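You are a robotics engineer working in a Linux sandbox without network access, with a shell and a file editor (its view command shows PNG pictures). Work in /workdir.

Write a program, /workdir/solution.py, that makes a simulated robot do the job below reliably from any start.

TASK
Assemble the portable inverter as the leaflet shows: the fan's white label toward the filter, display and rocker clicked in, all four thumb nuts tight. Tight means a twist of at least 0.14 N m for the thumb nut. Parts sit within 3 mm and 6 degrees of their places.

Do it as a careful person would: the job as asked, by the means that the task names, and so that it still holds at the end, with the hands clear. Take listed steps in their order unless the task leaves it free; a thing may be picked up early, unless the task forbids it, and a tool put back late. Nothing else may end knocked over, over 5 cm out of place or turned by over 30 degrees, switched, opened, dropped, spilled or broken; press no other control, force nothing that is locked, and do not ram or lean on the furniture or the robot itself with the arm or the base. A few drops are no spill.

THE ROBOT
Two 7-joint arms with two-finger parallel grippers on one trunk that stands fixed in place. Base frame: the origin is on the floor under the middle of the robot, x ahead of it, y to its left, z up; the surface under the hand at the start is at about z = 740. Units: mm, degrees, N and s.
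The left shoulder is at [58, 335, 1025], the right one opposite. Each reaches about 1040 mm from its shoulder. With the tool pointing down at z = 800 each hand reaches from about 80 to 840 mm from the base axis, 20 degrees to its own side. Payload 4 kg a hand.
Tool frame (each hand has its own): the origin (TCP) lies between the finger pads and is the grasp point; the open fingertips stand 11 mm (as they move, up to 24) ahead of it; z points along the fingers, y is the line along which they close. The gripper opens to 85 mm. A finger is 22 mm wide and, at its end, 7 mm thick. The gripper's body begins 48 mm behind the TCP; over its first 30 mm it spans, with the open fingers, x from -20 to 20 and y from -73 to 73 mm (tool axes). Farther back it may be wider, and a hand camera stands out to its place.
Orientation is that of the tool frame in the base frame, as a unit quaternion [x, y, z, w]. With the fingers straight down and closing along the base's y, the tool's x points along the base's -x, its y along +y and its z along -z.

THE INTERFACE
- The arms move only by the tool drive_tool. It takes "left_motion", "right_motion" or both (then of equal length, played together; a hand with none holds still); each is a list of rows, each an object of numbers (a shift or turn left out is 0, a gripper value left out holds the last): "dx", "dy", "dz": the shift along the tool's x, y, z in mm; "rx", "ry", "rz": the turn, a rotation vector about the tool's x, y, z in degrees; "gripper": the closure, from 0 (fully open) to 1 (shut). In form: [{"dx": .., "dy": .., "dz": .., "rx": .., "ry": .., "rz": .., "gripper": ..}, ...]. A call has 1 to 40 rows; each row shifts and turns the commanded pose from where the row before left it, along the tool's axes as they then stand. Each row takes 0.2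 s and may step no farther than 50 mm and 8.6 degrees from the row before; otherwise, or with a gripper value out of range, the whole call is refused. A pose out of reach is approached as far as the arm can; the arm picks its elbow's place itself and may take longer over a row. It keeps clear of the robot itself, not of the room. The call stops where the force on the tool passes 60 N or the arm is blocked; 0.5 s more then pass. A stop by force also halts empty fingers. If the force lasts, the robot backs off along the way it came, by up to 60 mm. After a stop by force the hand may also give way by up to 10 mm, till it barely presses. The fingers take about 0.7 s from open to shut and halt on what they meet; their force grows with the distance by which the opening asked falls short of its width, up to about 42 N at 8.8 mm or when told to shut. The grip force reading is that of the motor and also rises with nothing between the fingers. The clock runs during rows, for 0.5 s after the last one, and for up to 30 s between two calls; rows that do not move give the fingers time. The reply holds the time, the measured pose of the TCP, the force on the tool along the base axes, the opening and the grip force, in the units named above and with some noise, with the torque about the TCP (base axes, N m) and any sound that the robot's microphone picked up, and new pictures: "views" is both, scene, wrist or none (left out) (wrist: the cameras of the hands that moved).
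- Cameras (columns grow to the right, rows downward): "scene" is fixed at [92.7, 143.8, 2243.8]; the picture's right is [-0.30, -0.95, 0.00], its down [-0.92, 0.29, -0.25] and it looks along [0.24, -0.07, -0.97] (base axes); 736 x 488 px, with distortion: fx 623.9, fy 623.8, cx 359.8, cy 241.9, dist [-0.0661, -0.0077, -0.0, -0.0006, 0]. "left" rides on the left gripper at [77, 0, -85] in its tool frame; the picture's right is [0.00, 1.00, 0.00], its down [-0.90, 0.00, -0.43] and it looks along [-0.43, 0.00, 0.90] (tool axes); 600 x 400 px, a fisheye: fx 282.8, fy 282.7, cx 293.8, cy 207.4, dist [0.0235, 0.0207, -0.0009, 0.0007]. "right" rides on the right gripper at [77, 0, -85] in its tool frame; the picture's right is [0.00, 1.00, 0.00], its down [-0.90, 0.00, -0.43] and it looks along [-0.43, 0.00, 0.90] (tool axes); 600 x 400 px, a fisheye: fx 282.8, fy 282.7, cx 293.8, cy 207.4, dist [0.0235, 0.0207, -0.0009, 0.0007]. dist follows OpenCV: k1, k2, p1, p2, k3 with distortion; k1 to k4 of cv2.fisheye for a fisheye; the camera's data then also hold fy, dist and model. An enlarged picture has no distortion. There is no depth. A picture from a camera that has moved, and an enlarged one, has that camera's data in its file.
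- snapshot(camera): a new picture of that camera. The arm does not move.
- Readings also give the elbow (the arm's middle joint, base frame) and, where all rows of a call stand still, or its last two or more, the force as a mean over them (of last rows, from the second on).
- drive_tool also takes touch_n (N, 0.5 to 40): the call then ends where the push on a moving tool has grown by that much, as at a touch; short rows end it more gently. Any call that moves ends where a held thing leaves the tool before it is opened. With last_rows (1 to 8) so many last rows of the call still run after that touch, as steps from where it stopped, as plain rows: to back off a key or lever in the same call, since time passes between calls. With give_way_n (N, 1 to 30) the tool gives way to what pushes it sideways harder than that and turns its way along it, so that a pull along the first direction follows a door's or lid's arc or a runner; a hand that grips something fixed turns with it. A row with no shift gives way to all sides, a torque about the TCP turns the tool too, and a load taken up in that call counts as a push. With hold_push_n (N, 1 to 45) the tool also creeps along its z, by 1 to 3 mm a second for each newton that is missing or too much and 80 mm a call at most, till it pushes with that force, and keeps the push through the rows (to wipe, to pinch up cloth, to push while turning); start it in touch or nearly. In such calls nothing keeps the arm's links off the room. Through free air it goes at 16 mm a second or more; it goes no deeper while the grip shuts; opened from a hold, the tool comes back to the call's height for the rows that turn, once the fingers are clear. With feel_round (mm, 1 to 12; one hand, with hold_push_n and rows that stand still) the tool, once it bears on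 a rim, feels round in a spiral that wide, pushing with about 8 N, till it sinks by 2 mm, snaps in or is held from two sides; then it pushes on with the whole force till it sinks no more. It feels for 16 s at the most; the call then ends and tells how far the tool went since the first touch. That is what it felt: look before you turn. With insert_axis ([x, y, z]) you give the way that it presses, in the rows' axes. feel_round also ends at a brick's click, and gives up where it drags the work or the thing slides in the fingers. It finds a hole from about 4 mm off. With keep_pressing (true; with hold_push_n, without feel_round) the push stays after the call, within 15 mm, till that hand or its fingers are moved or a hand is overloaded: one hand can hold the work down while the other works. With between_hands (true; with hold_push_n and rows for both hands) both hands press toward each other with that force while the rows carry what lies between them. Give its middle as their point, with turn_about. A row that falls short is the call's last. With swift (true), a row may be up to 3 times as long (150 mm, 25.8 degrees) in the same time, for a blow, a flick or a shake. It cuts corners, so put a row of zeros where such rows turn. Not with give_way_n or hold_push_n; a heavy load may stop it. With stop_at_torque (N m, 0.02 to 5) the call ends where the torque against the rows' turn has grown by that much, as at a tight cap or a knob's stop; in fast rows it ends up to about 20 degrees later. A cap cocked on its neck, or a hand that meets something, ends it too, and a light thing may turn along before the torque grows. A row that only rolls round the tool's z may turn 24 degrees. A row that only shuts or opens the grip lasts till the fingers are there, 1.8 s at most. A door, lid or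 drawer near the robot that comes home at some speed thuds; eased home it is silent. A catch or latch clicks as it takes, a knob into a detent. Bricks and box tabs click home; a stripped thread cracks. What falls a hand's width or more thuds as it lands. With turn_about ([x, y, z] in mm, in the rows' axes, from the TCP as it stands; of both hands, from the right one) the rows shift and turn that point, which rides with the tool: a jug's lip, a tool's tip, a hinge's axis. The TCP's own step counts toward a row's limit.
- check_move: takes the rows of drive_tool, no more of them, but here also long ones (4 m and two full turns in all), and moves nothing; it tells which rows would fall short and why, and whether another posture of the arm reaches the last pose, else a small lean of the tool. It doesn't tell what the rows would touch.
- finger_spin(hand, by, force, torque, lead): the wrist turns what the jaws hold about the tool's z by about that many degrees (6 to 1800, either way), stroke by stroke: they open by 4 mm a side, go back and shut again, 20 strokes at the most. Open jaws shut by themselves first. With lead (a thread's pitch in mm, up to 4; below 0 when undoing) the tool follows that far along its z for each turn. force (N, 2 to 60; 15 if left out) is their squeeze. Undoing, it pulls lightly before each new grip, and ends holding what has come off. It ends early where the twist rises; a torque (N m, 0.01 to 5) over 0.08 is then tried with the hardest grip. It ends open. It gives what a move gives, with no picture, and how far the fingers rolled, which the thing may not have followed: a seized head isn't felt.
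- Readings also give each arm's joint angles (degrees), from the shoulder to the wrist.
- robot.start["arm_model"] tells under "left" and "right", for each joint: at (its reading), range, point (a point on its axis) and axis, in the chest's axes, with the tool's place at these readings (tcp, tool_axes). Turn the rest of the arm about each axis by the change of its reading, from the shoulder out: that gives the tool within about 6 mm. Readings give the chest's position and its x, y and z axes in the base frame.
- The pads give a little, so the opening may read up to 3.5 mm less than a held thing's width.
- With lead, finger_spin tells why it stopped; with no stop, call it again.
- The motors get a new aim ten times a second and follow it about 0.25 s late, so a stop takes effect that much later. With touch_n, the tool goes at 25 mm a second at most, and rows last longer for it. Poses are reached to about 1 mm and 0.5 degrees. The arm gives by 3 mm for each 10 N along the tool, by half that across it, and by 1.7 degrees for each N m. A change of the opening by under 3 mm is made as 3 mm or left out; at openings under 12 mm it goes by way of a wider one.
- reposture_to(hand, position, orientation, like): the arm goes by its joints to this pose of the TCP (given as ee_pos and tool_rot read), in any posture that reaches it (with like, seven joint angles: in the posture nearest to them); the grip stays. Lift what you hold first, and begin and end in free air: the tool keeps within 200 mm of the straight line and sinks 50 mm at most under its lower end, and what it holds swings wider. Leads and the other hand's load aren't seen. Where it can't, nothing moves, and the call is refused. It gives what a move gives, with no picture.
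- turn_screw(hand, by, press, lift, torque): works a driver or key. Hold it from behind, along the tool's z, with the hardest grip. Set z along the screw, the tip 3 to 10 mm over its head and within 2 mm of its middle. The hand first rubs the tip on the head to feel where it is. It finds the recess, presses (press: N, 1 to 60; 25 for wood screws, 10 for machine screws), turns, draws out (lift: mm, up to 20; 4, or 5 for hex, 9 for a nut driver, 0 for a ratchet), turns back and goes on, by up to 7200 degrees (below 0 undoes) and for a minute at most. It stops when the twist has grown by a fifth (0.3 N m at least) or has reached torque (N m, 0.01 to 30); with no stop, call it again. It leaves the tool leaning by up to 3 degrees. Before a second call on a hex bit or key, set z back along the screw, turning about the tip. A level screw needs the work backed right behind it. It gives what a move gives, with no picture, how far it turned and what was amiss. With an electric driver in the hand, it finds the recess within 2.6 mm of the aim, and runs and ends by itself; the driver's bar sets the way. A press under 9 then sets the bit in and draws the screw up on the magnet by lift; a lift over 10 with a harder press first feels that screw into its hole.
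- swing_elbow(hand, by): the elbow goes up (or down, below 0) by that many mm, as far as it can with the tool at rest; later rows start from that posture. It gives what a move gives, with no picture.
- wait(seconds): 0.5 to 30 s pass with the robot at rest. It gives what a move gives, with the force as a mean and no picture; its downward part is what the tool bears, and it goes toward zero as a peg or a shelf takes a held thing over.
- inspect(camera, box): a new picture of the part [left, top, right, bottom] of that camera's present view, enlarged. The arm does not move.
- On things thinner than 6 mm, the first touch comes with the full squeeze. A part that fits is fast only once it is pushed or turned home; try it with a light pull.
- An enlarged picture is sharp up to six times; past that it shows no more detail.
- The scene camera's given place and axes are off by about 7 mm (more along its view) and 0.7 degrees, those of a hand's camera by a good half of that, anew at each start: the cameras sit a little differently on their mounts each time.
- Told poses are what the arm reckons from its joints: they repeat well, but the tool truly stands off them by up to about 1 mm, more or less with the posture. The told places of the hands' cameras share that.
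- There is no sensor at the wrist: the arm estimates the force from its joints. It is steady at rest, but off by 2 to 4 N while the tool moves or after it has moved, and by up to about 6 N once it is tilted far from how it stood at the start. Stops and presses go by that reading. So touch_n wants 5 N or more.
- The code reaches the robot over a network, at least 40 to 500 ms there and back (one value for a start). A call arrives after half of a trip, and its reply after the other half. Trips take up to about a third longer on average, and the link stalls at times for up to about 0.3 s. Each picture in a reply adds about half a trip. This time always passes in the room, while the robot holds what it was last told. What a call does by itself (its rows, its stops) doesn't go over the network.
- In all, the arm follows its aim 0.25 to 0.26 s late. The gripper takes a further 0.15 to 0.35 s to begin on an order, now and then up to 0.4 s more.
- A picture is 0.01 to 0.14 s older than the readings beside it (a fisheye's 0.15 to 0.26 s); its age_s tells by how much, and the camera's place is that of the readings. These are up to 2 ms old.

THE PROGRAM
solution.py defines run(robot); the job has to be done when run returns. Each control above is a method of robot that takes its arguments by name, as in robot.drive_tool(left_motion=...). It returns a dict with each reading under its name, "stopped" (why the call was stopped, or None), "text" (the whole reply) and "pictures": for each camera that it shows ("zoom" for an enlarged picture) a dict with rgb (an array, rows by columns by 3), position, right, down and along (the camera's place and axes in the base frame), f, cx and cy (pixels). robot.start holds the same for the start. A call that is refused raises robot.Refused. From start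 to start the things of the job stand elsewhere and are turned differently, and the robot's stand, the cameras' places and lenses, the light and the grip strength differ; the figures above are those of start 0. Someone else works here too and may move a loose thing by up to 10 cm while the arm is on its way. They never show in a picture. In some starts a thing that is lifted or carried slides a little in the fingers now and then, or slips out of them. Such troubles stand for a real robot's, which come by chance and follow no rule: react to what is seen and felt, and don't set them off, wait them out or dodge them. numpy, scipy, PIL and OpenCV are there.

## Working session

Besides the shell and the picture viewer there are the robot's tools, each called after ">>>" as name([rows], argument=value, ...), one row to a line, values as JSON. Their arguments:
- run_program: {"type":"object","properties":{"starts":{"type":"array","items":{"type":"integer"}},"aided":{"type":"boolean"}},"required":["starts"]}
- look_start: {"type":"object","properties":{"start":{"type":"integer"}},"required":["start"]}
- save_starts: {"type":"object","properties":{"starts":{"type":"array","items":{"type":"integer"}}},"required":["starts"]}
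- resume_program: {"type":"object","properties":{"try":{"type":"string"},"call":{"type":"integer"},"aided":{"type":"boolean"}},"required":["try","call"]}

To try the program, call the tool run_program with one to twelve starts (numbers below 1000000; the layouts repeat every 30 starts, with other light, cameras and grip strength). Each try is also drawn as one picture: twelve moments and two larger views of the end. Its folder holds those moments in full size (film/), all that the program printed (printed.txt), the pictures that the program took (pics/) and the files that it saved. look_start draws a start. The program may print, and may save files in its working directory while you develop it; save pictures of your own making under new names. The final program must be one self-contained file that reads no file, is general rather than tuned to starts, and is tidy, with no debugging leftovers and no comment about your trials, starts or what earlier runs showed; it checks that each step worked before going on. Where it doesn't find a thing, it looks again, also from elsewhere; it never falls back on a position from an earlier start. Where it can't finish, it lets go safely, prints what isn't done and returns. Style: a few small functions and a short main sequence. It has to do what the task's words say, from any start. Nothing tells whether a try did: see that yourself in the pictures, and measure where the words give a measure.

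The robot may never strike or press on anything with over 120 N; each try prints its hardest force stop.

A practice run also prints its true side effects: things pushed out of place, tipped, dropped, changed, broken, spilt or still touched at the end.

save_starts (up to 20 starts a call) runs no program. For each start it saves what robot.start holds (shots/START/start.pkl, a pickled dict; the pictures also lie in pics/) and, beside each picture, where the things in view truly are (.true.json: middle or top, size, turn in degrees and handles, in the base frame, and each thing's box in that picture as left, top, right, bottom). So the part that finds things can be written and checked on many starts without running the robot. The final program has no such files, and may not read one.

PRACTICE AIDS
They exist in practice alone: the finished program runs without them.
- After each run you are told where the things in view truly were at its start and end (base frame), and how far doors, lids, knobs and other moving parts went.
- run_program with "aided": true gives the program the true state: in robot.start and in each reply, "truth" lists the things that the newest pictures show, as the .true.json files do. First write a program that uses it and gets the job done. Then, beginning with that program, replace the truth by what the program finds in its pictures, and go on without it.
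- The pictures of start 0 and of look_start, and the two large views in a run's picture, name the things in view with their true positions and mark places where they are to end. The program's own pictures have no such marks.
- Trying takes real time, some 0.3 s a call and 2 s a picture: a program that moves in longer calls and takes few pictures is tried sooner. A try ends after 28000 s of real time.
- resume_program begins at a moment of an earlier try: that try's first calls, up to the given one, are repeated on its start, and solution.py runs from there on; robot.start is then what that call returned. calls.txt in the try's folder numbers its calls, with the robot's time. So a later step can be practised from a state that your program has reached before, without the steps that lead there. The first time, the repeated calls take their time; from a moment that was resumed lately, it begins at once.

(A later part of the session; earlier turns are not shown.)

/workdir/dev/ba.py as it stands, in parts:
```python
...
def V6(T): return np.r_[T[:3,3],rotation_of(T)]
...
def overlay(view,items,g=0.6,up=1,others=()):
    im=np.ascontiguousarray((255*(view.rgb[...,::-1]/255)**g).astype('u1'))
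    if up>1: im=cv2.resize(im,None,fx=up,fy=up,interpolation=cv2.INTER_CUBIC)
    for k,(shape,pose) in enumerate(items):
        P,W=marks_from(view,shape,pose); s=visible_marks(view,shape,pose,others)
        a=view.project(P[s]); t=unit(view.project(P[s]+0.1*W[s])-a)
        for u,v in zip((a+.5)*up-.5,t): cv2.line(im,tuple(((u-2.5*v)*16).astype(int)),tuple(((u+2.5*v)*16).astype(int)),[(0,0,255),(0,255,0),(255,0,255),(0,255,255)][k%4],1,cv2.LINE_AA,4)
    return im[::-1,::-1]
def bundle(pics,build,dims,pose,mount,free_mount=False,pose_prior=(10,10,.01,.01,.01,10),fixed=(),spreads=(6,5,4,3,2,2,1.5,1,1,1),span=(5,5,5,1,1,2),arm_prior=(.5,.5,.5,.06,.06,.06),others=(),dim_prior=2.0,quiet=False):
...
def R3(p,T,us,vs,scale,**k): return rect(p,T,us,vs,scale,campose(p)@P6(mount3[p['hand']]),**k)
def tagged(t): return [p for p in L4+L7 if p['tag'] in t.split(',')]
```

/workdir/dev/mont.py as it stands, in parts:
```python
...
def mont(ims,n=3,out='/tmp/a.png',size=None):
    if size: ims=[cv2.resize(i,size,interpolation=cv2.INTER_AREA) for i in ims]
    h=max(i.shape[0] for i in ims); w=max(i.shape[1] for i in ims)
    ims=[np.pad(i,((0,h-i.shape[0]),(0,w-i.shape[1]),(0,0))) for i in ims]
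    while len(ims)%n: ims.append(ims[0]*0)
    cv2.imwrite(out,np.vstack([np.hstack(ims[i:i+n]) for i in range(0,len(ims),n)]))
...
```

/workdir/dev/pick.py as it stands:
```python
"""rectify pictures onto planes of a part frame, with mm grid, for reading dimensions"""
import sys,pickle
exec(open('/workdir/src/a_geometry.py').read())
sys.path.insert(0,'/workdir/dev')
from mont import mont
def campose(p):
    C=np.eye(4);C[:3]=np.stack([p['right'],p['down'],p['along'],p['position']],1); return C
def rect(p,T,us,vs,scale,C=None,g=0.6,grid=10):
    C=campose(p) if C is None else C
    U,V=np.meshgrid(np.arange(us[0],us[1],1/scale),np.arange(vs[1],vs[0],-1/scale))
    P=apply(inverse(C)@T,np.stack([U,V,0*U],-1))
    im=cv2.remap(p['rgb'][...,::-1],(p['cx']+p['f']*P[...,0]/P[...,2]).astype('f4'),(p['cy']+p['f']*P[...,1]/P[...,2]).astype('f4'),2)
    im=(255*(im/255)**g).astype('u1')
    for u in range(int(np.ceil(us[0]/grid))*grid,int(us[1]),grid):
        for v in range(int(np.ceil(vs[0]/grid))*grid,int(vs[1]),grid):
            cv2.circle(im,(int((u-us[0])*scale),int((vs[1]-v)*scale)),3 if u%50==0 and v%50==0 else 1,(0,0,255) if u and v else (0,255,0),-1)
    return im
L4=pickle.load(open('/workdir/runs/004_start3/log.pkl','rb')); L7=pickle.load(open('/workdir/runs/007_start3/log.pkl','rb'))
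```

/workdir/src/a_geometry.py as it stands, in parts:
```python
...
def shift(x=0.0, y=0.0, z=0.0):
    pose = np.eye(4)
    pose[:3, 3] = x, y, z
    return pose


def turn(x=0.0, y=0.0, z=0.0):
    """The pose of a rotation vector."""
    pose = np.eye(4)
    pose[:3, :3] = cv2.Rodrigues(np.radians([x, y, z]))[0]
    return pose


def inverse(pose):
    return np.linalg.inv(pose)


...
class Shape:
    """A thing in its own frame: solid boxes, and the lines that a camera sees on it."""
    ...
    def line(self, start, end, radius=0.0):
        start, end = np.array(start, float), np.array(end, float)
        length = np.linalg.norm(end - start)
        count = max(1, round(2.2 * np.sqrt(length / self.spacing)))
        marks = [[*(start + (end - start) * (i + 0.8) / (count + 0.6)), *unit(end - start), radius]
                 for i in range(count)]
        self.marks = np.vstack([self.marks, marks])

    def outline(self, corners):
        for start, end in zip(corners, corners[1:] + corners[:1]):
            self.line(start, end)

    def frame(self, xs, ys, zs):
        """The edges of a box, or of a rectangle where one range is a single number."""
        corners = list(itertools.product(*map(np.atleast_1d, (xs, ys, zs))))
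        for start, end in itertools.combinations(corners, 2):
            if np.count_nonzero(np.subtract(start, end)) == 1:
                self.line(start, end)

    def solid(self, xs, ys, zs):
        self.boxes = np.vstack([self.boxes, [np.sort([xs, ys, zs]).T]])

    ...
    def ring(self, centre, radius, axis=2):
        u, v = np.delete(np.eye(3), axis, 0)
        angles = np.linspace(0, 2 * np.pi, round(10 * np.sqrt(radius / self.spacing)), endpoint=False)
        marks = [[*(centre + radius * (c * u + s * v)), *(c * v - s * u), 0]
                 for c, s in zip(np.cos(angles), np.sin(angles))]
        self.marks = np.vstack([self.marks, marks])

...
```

View /tmp/a.png

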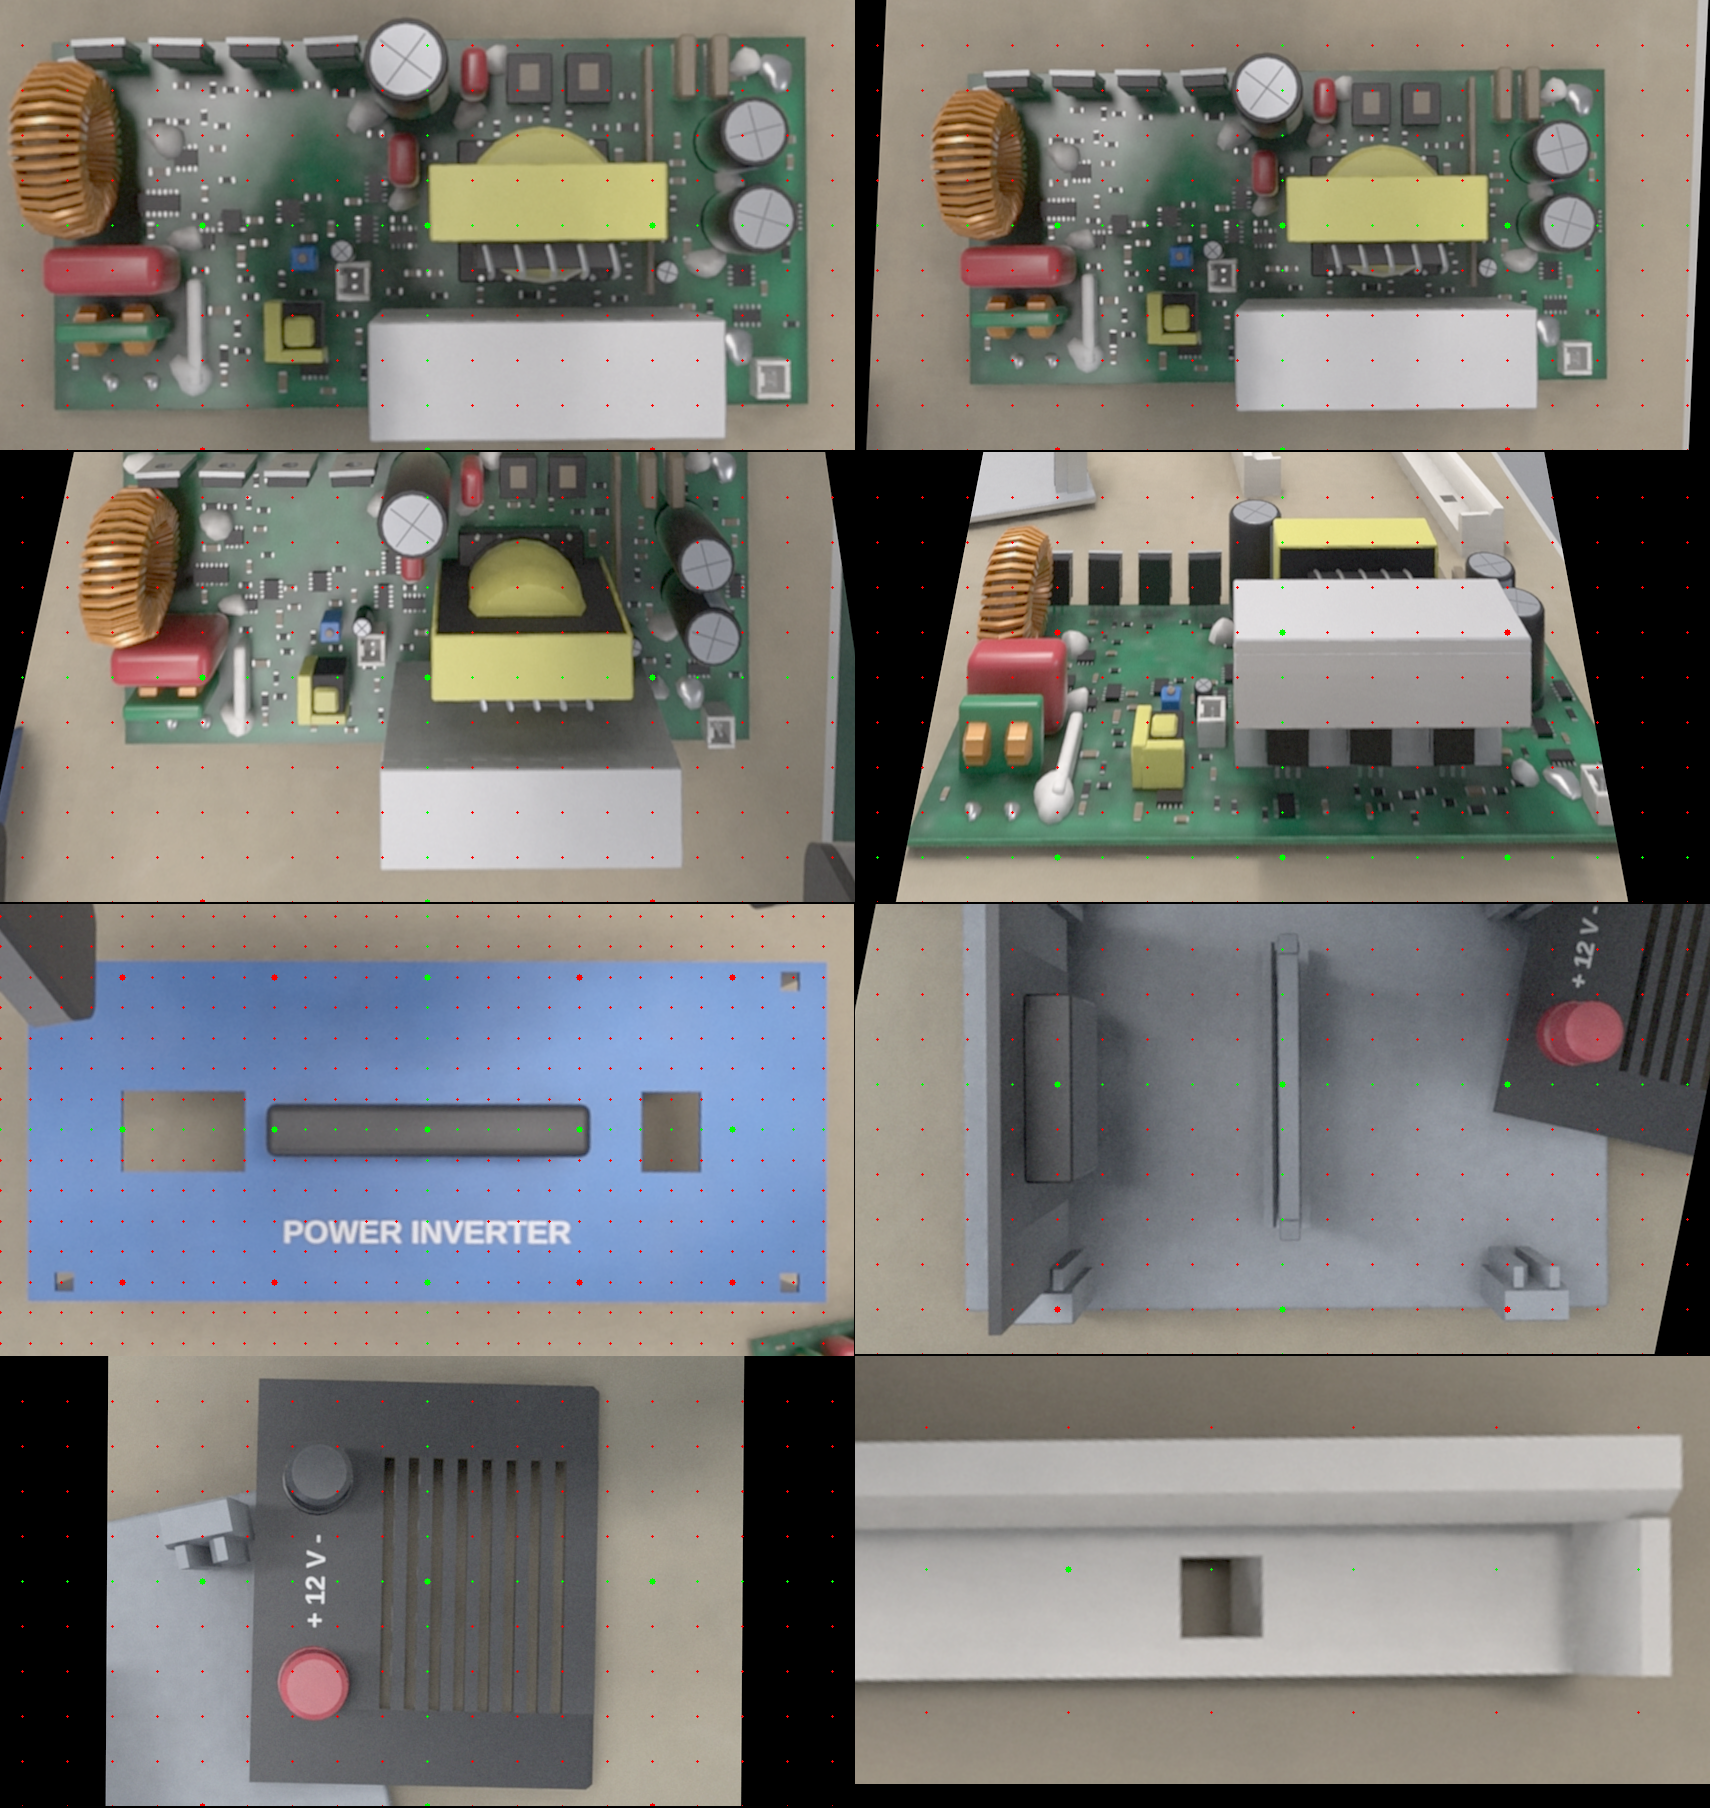

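```bash
cd /workdir; cat > dev/m_parts.py <<'E'
exec(open('/workdir/dev/ba.py').read())
S=(1,-1)
def rail(d):
    s=Shape(1)
    s.box((-d.L,d.L),(-d.W,d.W),(0,d.z1)); s.solid((-d.L,d.L),(d.wy,d.W),(0,d.zc)); s.solid((-d.L,d.L),(d.ty,d.W),(0,d.H))
    s.frame((-d.L,d.L),(d.ty,d.W),d.H); s.line((-d.ex,d.wy,d.z1),(d.ex,d.wy,d.z1))
    for a in S:
        s.frame((a*d.hx-d.h,a*d.hx+d.h),(d.hy-d.h,d.hy+d.h),d.z1)
        s.solid((a*d.ex,a*d.L),(-d.W,d.W),(0,d.zc)); s.solid((a*d.tx,a*d.L),(-d.W,d.W),(0,d.H)); s.frame((a*d.tx,a*d.L),(-d.W,d.wy),d.H)
        s.line((a*d.ex,-d.W,d.z1),(a*d.ex,d.wy,d.z1)); s.line((a*d.ex,-d.W,d.z1),(a*d.ex,-d.W,d.zc))
        for b in S: s.line((a*d.L,b*d.W,d.z1),(a*d.L,b*d.W,d.H))
    return s
def board(d):
    s=Shape(1)
    s.box((-d.L,d.L),(-d.W,d.W),(d.z1-1.6,d.z1)); s.box((d.t0,d.t1),(d.u0,d.u1),(d.z1,d.tz)); s.box((d.h0,d.h1),(d.g0,d.g1),(d.hb,d.hz)); s.solid((d.h0,d.h1),(d.g1-3,d.g1),(5,d.hz))
    for x,y,z,r in((d.ax,d.ay,d.az,d.ar),(d.bx,d.by,d.bz,d.br),(d.cx,d.cy,d.bz,d.br)): s.ring((x,y,z),r); s.rod((x,y,5),(x,y,z),r+1)
    s.box((d.r0,d.r1),(d.s0,d.s1),(5,d.rz)); s.solid((-80,-60),(-3,31),(5,39))
    return s
def cover(d):
    s=Shape(1)
    s.box((-d.L,d.L),(-d.W,d.W),(d.z0,d.H))
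    for b in S:
        s.box((-d.L,d.L),(b*d.wi,b*d.W),(0,d.z0))
        for a in S: s.frame((a*d.sx-d.h,a*d.sx+d.h),(b*d.sy-d.h,b*d.sy+d.h),d.H)
        s.box((b*d.l0,b*d.l1),(-d.lw,d.lw),(d.H,d.hb))
    s.frame((d.d0,d.d1),(-d.dw,d.dw),d.H); s.frame((d.r0,d.r1),(-d.rw,d.rw),d.H)
    s.box((-d.hl,d.hl),(-d.hw,d.hw),(d.hb,d.ht))
    return s
def stand(d):
    s=Shape(1)
    s.box((-d.L,d.L),(-d.W,d.W),(0,d.z1))
    for a in S:
        for b in S:
            s.box((a*d.c-7,a*d.c+7),(b*d.y0,b*d.y1),(d.z1,d.H))
            for e in S: s.box((a*d.c+e*d.r0,a*d.c+e*d.r1),(b*d.ry,b*d.y0),(d.z1,d.H))
    s.box((-d.fx,d.fx),(-d.fy,d.fy),(d.z1,d.fz))
    return s
def filt(d):
    s=Shape(1); s.box((-d.t,d.t),(-d.W,d.W),(0,60))
    for a in S:
        s.frame(a*d.t,(-d.i,d.i),(30-d.i,30+d.i))
        for b in S:
            for e in S: s.line((a*d.t2,b*d.g+e*d.gw,5),(a*d.t2,b*d.g+e*d.gw,55)); s.line((a*d.t2,-25,30+b*d.g+e*d.gw),(a*d.t2,25,30+b*d.g+e*d.gw))
    return s
def outlet(d):
    s=Shape(1); s.box((-d.t,d.t),(-d.W,d.W),(0,d.H)); s.box((-d.sx,-d.t),(-d.sw,d.sw),(d.s0,d.s1)); s.box((d.t,d.bx),(-d.bw,d.bw),(d.b0,d.b1))
    s.ring((-d.sx,0,d.p1),d.pr1,0)
    for b in S: s.ring((-d.sx,b*d.py,d.p0),d.pr,0)
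    return s
def louv(d):
    s=Shape(1); s.box((-d.t,d.t),(-d.W,d.W),(0,d.H))
    for i in range(8): s.frame(d.t,(-d.sw,d.sw),(d.s0+i*d.p,d.s0+i*d.p+d.g))
    for b in S: s.rod((d.t+5,b*d.ty,d.tz),(d.tx-1,b*d.ty,d.tz),d.tr); s.ring((d.tx,b*d.ty,d.tz),d.tt,0); s.rod((d.t,b*d.ty,d.tz),(d.t+3,b*d.ty,d.tz),d.br);s.ring((d.t,b*d.ty,d.tz),d.br,0)
    return s
def fan(d):
    s=Shape(1)
    o=[(a*y,d.c+b*z) for a,b,k in((1,1,1),(-1,1,-1),(-1,-1,1),(1,-1,-1)) for y,z in[(d.W,d.e),(d.m1,d.m2),(d.m2,d.m1),(d.e,d.W)][::k]]
    for x in(d.t,-d.t,d.i,-d.i): s.outline([(x,y,z) for y,z in o])
    for a in S:
        s.solid((a*d.i,a*d.t),(-d.W,d.W),(d.c-d.e,d.c+d.e)); s.solid((a*d.i,a*d.t),(-d.e,d.e),(d.c-d.W,d.c+d.W));s.solid((a*d.i,a*d.t),(-d.m2,d.m2),(d.c-d.m1,d.c+d.m1))
    s.solid((-d.t,d.t),(-26,26),(4,56))
    s.ring((d.lx,0,d.c),d.lr,0)
    for a in S:
        for b in S: s.ring((-d.t,a*d.sc,d.c+b*d.sc),d.sr,0)
    return s
def module(d):
    s=Shape(.5); s.box((-d.L,d.L),(-d.W,d.W),(d.z0,d.H)); s.box((-d.bl,d.bl),(-d.bw,d.bw),(d.zb,d.z0)); s.frame((-d.fl,d.fl),(-d.fw,d.fw),d.fz)
    if d.fz>d.H+1: s.box((-d.gl,d.gl),(-d.gw,d.gw),(d.H,d.fz-.7))
    return s
def nut(d):
    s=Shape(.3); s.ring((0,0,d.H),d.r); s.ring((0,0,d.H),d.h); s.rod((0,0,4),(0,0,d.H-2),d.R); return s
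ST=shift(489,-314,740)@turn(z=-79)
def blk(*a):
    s=Shape(); s.solid(*a); return s
occ={'outlet':(ST,blk((-54,-48),(-45,45),(7,83))),'filt':(ST,blk((-2,2),(-30,30),(7,67))),'slot':(ST,blk((-5,5),(-33,33),(7,21))),'louv':(shift(536,-405,740),blk((-45,45),(-38,38),(0,10)))}
jobs={
'rail':(rail,dict(L=88,W=8,z1=7,wy=3,ty=4.4,zc=13,H=18,hx=60.2,h=2.85,hy=-2,ex=84.6,tx=86),shift(376,-56,740)@turn(z=-81),'rail',dict(fixed=('zc',))),
'board':(board,dict(L=84,W=41,z1=4.6,t0=1,t1=45.5,u0=-3.5,u1=11,tz=43,h0=-10,h1=56,g0=-40.5,g1=-19,hb=30,hz=48,ax=-3.5,ay=31,az=40,ar=6.5,bx=64.5,by=18,bz=33,br=5.5,cx=66.5,cy=.5,r0=-77,r1=-53,s0=-14,s1=-5,rz=24),shift(359,150,740)@turn(z=182),'board',dict(spreads=(12,10,8,6,4,3,2,1.5,1,1))),
'cover':(cover,dict(L=131,W=55.7,z0=76.3,H=78.3,wi=53.7,sx=119.4,sy=49.66,h=3.2,l0=36,l1=47,lw=6,hb=98,d0=-100.3,d1=-59.7,dw=13.3,r0=70.3,r1=89.7,rw=13.3,hl=47.5,hw=7.5,ht=109),shift(546,313,740)@turn(z=-99),'cover',{}),
'stand':(stand,dict(L=80,W=56,z1=7,c=54,y0=45.2,y1=53,H=37,r0=2.5,r1=5,ry=40.6,fx=4.7,fy=33,fz=21),ST,'stand',dict(others=[occ[k] for k in('outlet','filt','louv')])),
'filt':(filt,dict(t=2,W=30,i=26,t2=1.5,g=9,gw=.7),ST@shift(z=7),'stand',dict(others=[occ[k] for k in('outlet','slot')],pose_prior=(3,3,1,.1,2,2))),
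'outlet':(outlet,dict(t=1,W=44.5,H=76,sx=5,sw=22,s0=14,s1=58,bx=11,bw=19,b0=18,b1=54,p1=44,p0=31,py=9,pr=2.4,pr1=2.4),ST@shift(-54,0,7),'stand',dict(others=[occ[k] for k in('filt',)],pose_prior=(3,3,.01,.1,2,2),spreads=(14,12,10,8,6,4,3,2,1.5,1,1),span=None)),
'louv':(louv,dict(t=1,W=44.5,H=76,sw=27.5,s0=7,p=5.5,g=2.5,ty=22,tz=62,tx=19,tr=6.7,tt=5.6,br=7.5),shift(536,-443,741)@turn(z=-90.8)@turn(y=-84),'louv',dict(pose_prior=(3,3,3,3,3,3))),
'fan':(fan,dict(t=10,i=7,W=30,c=30,e=21,m1=29,m2=27,lx=10.2,lr=10,sc=25,sr=1.8),shift(364,-260,740)@turn(z=-94),'fan',dict(spreads=(12,10,8,6,4,3,2,1.5,1,1))),
'display':(module,dict(L=23,W=16,z0=11,H=18.5,bl=20,bw=13,zb=1,fl=18,fw=11,fz=18.7),shift(333,-199,740)@turn(z=10),'display',dict(spreads=(12,10,8,6,4,3,2,1.5,1,1),span=(2,2,1,0,0,1))),
'rocker':(module,dict(L=12.5,W=16,z0=11,H=18.5,bl=9.3,bw=13,zb=1,fl=7.2,fw=11,gl=7.8,gw=11.7,fz=21.4),shift(354,-519,740)@turn(z=-155),'rocker',dict(spreads=(12,10,8,6,4,3,2,1.5,1,1),span=(2,2,1,0,0,1))),
'nut':(nut,dict(H=13,r=10,h=2.7,R=11),shift(371,-388,740),'nut',dict(span=(2,2,0,0,0,0))),
}
ims=[]
for k in sys.argv[1:] or jobs:
    b,d,T,tag,kw=jobs[k]; print('==',k); kw.setdefault('span',(3,3,1,0,0,1))
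    dims,T,_,views,shape,arm=bundle(tagged(tag),b,d,T,mount3,arm_prior=(.15,.15,.15,.02,.02,.02),**kw)
    if k in('stand','filt','outlet'): print(V6(inverse(ST)@T))
    ims.append(overlay(views[min(2,len(views)-1)],[(shape,T)],others=kw.get('others',())))
mont(ims,4,size=(480,480))
E
python3 dev/m_parts.py | sed 's/arm rms.*//' | tee dev/dims_parts.txt
```

```text
== rail
L=88.26 W=8.11 z1=7.78 wy=2.56 ty=4.49 H=17.75 hx=60.15 h=2.83 hy=-2.53 ex=84.60 tx=86.41
pose [375.93 -56.06 740.  ] [0.   0.   0.49] support 0.83 
== board
L=84.04 W=41.01 z1=4.13 t0=0.58 t1=44.48 u0=-4.07 u1=10.05 tz=47.78 h0=-10.93 h1=55.04 g0=-41.04 g1=-19.26 hb=28.11 hz=47.99 ax=-4.02 ay=31.06 az=39.11 ar=6.80 bx=65.70 by=17.52 bz=30.02 br=5.92 cx=67.21 cy=-0.02 r0=-78.74 r1=-54.29 s0=-14.35 s1=-4.68 rz=25.24(~0.2)
pose [358.77 149.48 740.  ] [ 0.   -0.    0.41] support 0.80 
== cover
L=131.35 W=55.96 z0=77.38 H=77.38 wi=53.94 sx=119.40(~2.0) sy=49.66(~2.0) h=3.20(~2.0) l0=36.37(~0.2) l1=47.42 lw=6.83 hb=96.68(~0.2) d0=-100.30(~2.0) d1=-59.70(~2.0) dw=13.30(~2.0) r0=70.30(~2.0) r1=89.70(~2.0) rw=13.30(~2.0) hl=47.60 hw=7.77 ht=107.80(~0.2)
pose [545.76 313.2  740.  ] [ 0.  -0.  -0.1] support 0.91 
== stand
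L=80.20 W=55.90 z1=6.77 c=55.12 y0=45.99 y1=53.13 H=37.05 r0=2.90 r1=5.03 ry=40.56 fx=5.38 fy=33.77 fz=20.86
pose [ 489.16 -314.64  740.  ] [-0.   -0.    0.39] support 0.72 
[ 0.66  0.03 -0.   -0.   -0.    0.39]
== filt
t=1.94 W=29.93 i=26.29 t2=1.50(~2.0) g=9.00(~2.0) gw=0.70(~2.0)
pose [ 489.19 -314.58  746.92] [-0.01  0.06  0.4 ] support 0.87 
[ 0.61  0.08  6.92 -0.01  0.06  0.4 ]
== outlet
t=0.01 W=44.82 H=77.31 sx=4.03 sw=22.98 s0=15.45(~0.2) s1=57.17(~0.2) bx=11.16 bw=18.65 b0=12.05(~0.3) b1=55.47(~0.2) p1=43.62(~0.2) p0=31.84(~0.2) py=9.57 pr=2.58 pr1=2.60
pose [ 477.75 -259.46  747.  ] [0.01 1.67 0.41] support 0.62 
[-55.69  -0.63   7.     0.01   1.67   0.41]
== louv
t=1.25 W=44.66 H=75.80 sw=28.02 s0=7.15 p=5.42 g=2.48 ty=22.08 tz=62.31 tx=19.36 tr=7.08 tt=5.60 br=7.63
pose [ 534.67 -441.81  741.54] [-0.52  0.44  1.44] support 0.85 
== fan
t=10.04 i=6.46 W=30.08 c=29.81 e=20.14 m1=28.13 m2=27.60 lx=10.63(~0.2) lr=10.61(~0.3) sc=25.06 sr=1.74
pose [ 364.26 -259.52  740.  ] [-0.    0.   -0.42] support 0.82 
== display
L=22.83 W=15.84 z0=11.08 H=18.75 bl=20.06 bw=13.04 zb=2.43 fl=18.07 fw=11.06 fz=19.21
pose [ 332.94 -198.4   740.  ] [-0.    0.   -0.14] support 0.82 
== rocker
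L=12.43 W=15.91 z0=11.33(~0.2) H=18.88 bl=9.47 bw=14.00 zb=2.26(~0.2) fl=8.01 fw=12.00 gl=8.06 gw=12.04 fz=21.68
pose [ 354.1  -519.36  740.  ] [-0.   -0.    0.28] support 0.69 
== nut
H=12.99(~0.2) r=10.25 h=2.82 R=11.06
pose [ 371.32 -388.08  740.  ] [ 0.    0.   -0.75] support 0.98 
```

View /tmp/a.png

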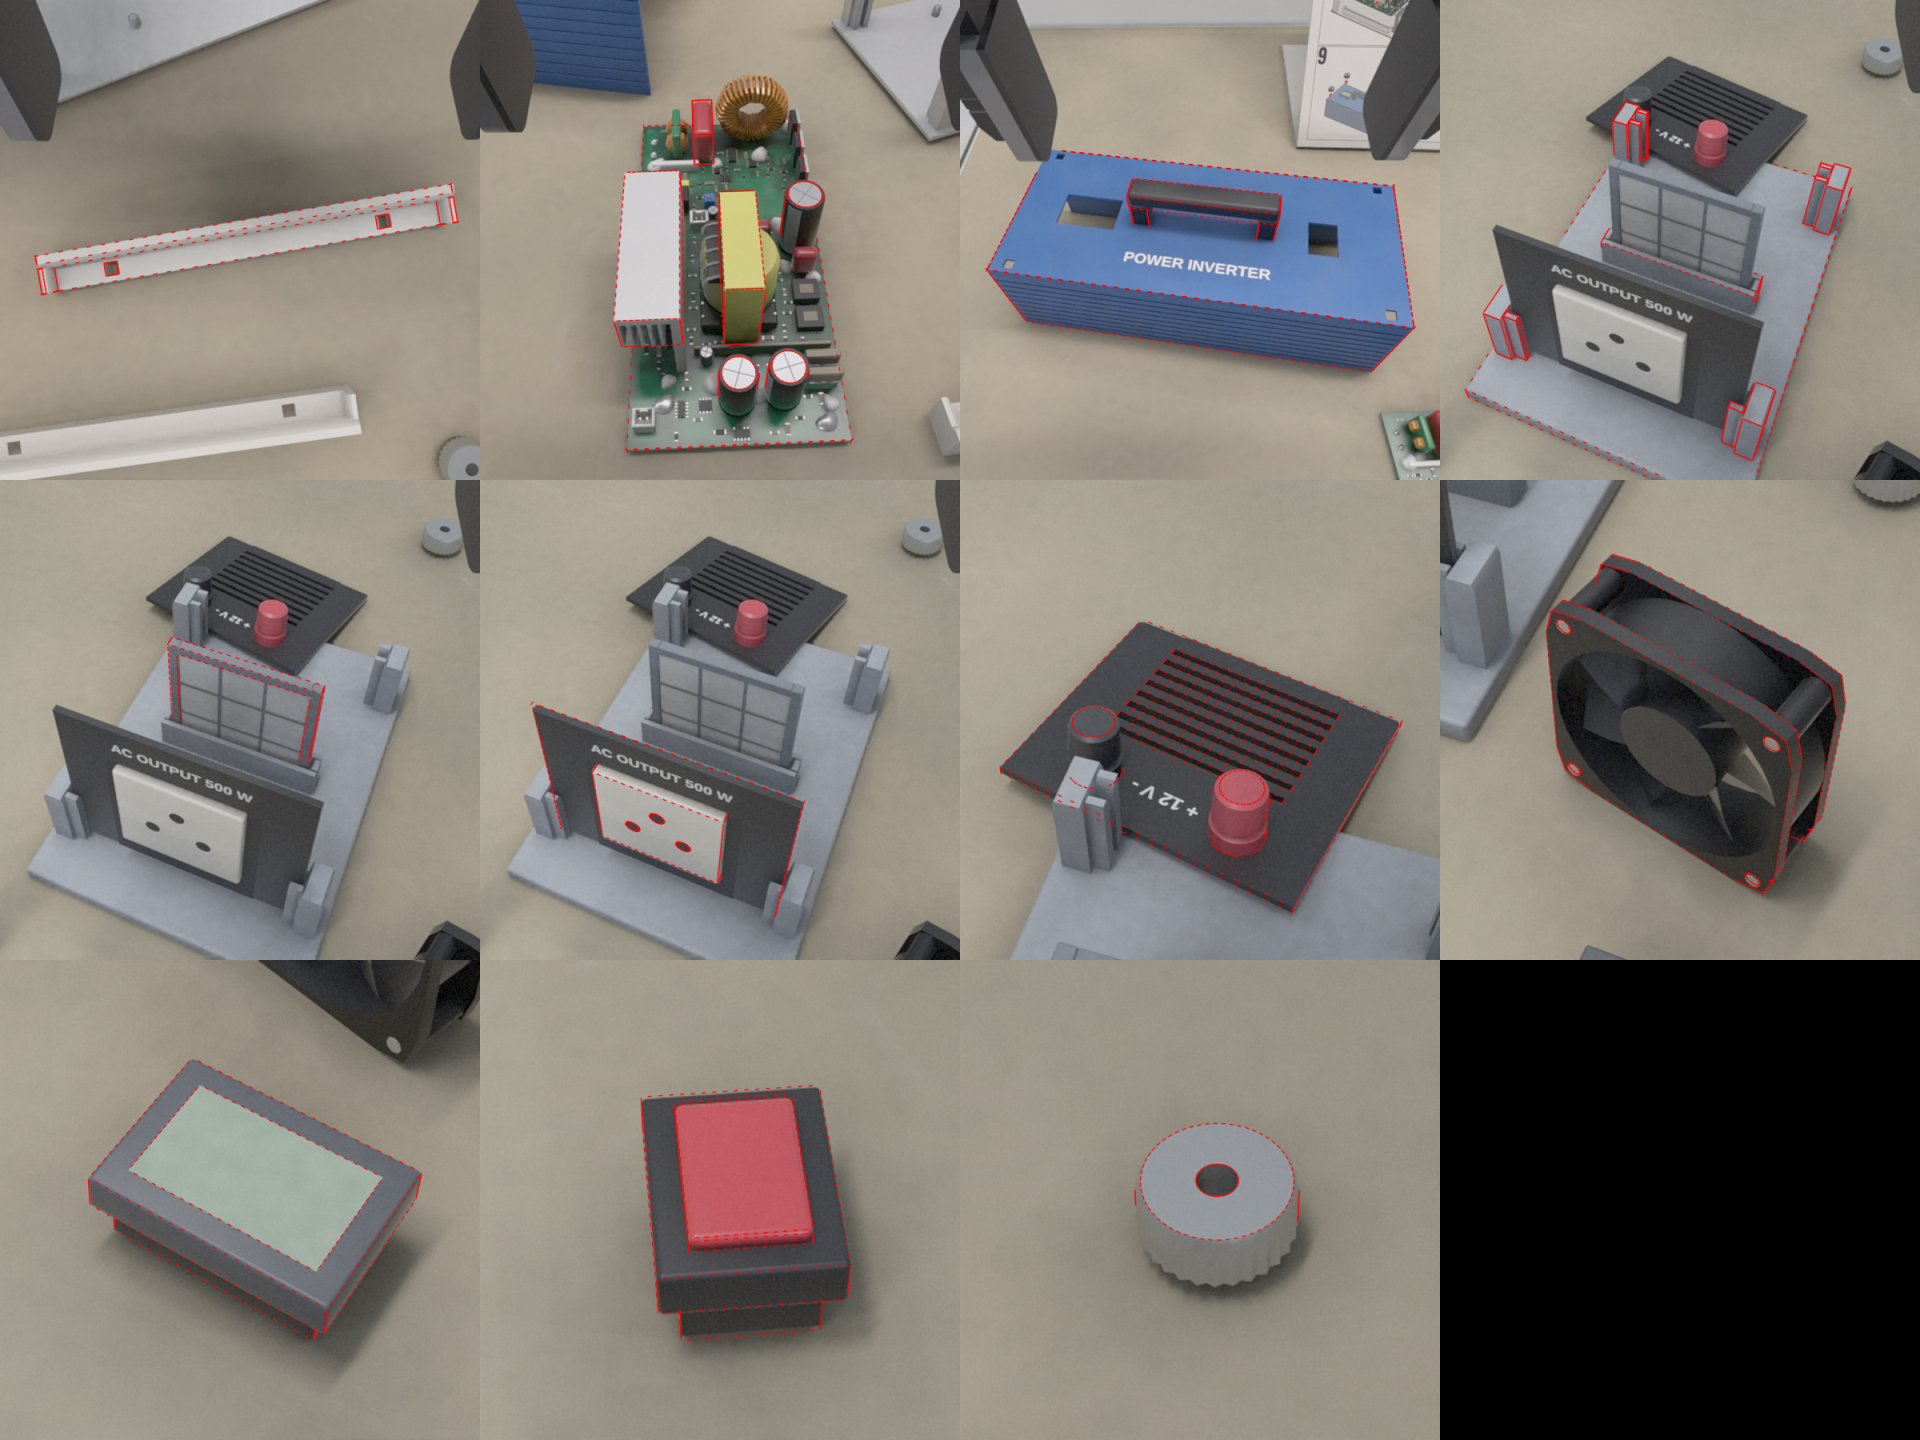

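```bash
cd /workdir; python3 - <<'E'
s=open('dev/m_parts.py').read()
s=s.replace("s.box((-d.L,d.L),(-d.W,d.W),(d.z0,d.H))\n    for b in S:\n        s.box((-d.L","s.box((-d.L,d.L),(-d.W,d.W),(d.H-2,d.H))\n    for b in S:\n        s.box((-d.L")
s=s.replace("dict(t=1,W=44.5,H=76,sx=5,sw=22,s0=14,s1=58,bx=11,bw=19,b0=18,b1=54,p1=44,p0=31,py=9,pr=2.4,pr1=2.4),ST@shift(-54,0,7),'stand',dict(","dict(t=1.25,W=44.66,H=75.8,sx=4.3,sw=23,s0=13,s1=57,bx=11.2,bw=18.6,b0=18,b1=54,p1=43,p0=31,py=9.5,pr=2.6,pr1=2.6),ST@shift(-54.5,-.5,7)@turn(0,1,.4),'stand',dict(fixed=('t','H'),").replace("spreads=(14,12,10,8,6,4,3,2,1.5,1,1)","spreads=(6,4,3,2,1.5,1,1)")
s=s.replace("a*d.t2","a*d.t")
open('dev/m_parts.py','w').write(s)
E
python3 dev/m_parts.py cover outlet filt | sed 's/arm rms.*//' | tee -a dev/dims_parts.txt
python3 - <<'E'
exec(open('/workdir/dev/ba.py').read())
ps=[p for p in L7 if p['tag']=='fingerw']
p=ps[-1]
a=R3(p,p['tool']@shift(19)@turn(y=90)@turn(z=90),(-40,40),(-75,-25),10,grid=5)
L5=pickle.load(open('/workdir/runs/005_start0/log.pkl','rb'))
q=L5[7]; b=rect(q,q['other']@turn(y=90)@turn(z=90),(-80,80),(-70,30),5)
q=L5[1]; c=rect(q,shift(449.8,-99.6,1049.8)@turn(x=90),(-160,160),(0,200),2.5)
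q=L5[3]; d=rect(q,shift(450.2,-100,1049.4)@turn(x=90),(-160,160),(0,200),2.5)
im=cv2.imread('/tmp/a.png')
mont([a,b,c,d,im[:,:800],im[:,640:1440]],2)
E
```

```text
== cover
L=131.33 W=55.95 z0=77.37 H=77.44 wi=53.93 sx=119.30 sy=49.62 h=3.13 l0=36.93 l1=47.53 lw=6.80 hb=98.16(~0.2) d0=-100.58 d1=-59.93 dw=13.32 r0=70.41 r1=90.00 rw=13.29 hl=47.72 hw=7.77 ht=107.70(~0.2)
pose [545.76 313.19 740.  ] [ 0.   -0.01 -0.1 ] support 0.91 
== outlet
W=44.53 sx=4.89 sw=22.88 s0=15.64(~0.2) s1=58.44 bx=10.61 bw=18.44 b0=19.20(~0.2) b1=55.34 p1=44.70(~0.2) p0=32.62 py=9.55 pr=2.61 pr1=2.63
pose [ 478.19 -260.57  747.  ] [-0.   -0.11 -0.01] support 0.74 
[-54.51  -0.42   7.    -0.     0.89   0.39]
== filt
t=1.64 W=29.86 i=25.66 t2=1.50(~2.0) g=9.02 gw=0.95
pose [ 489.2  -314.64  747.06] [-0.01 -0.01  0.33] support 0.83 
[ 0.67  0.07  7.06 -0.01 -0.01  0.33]
```

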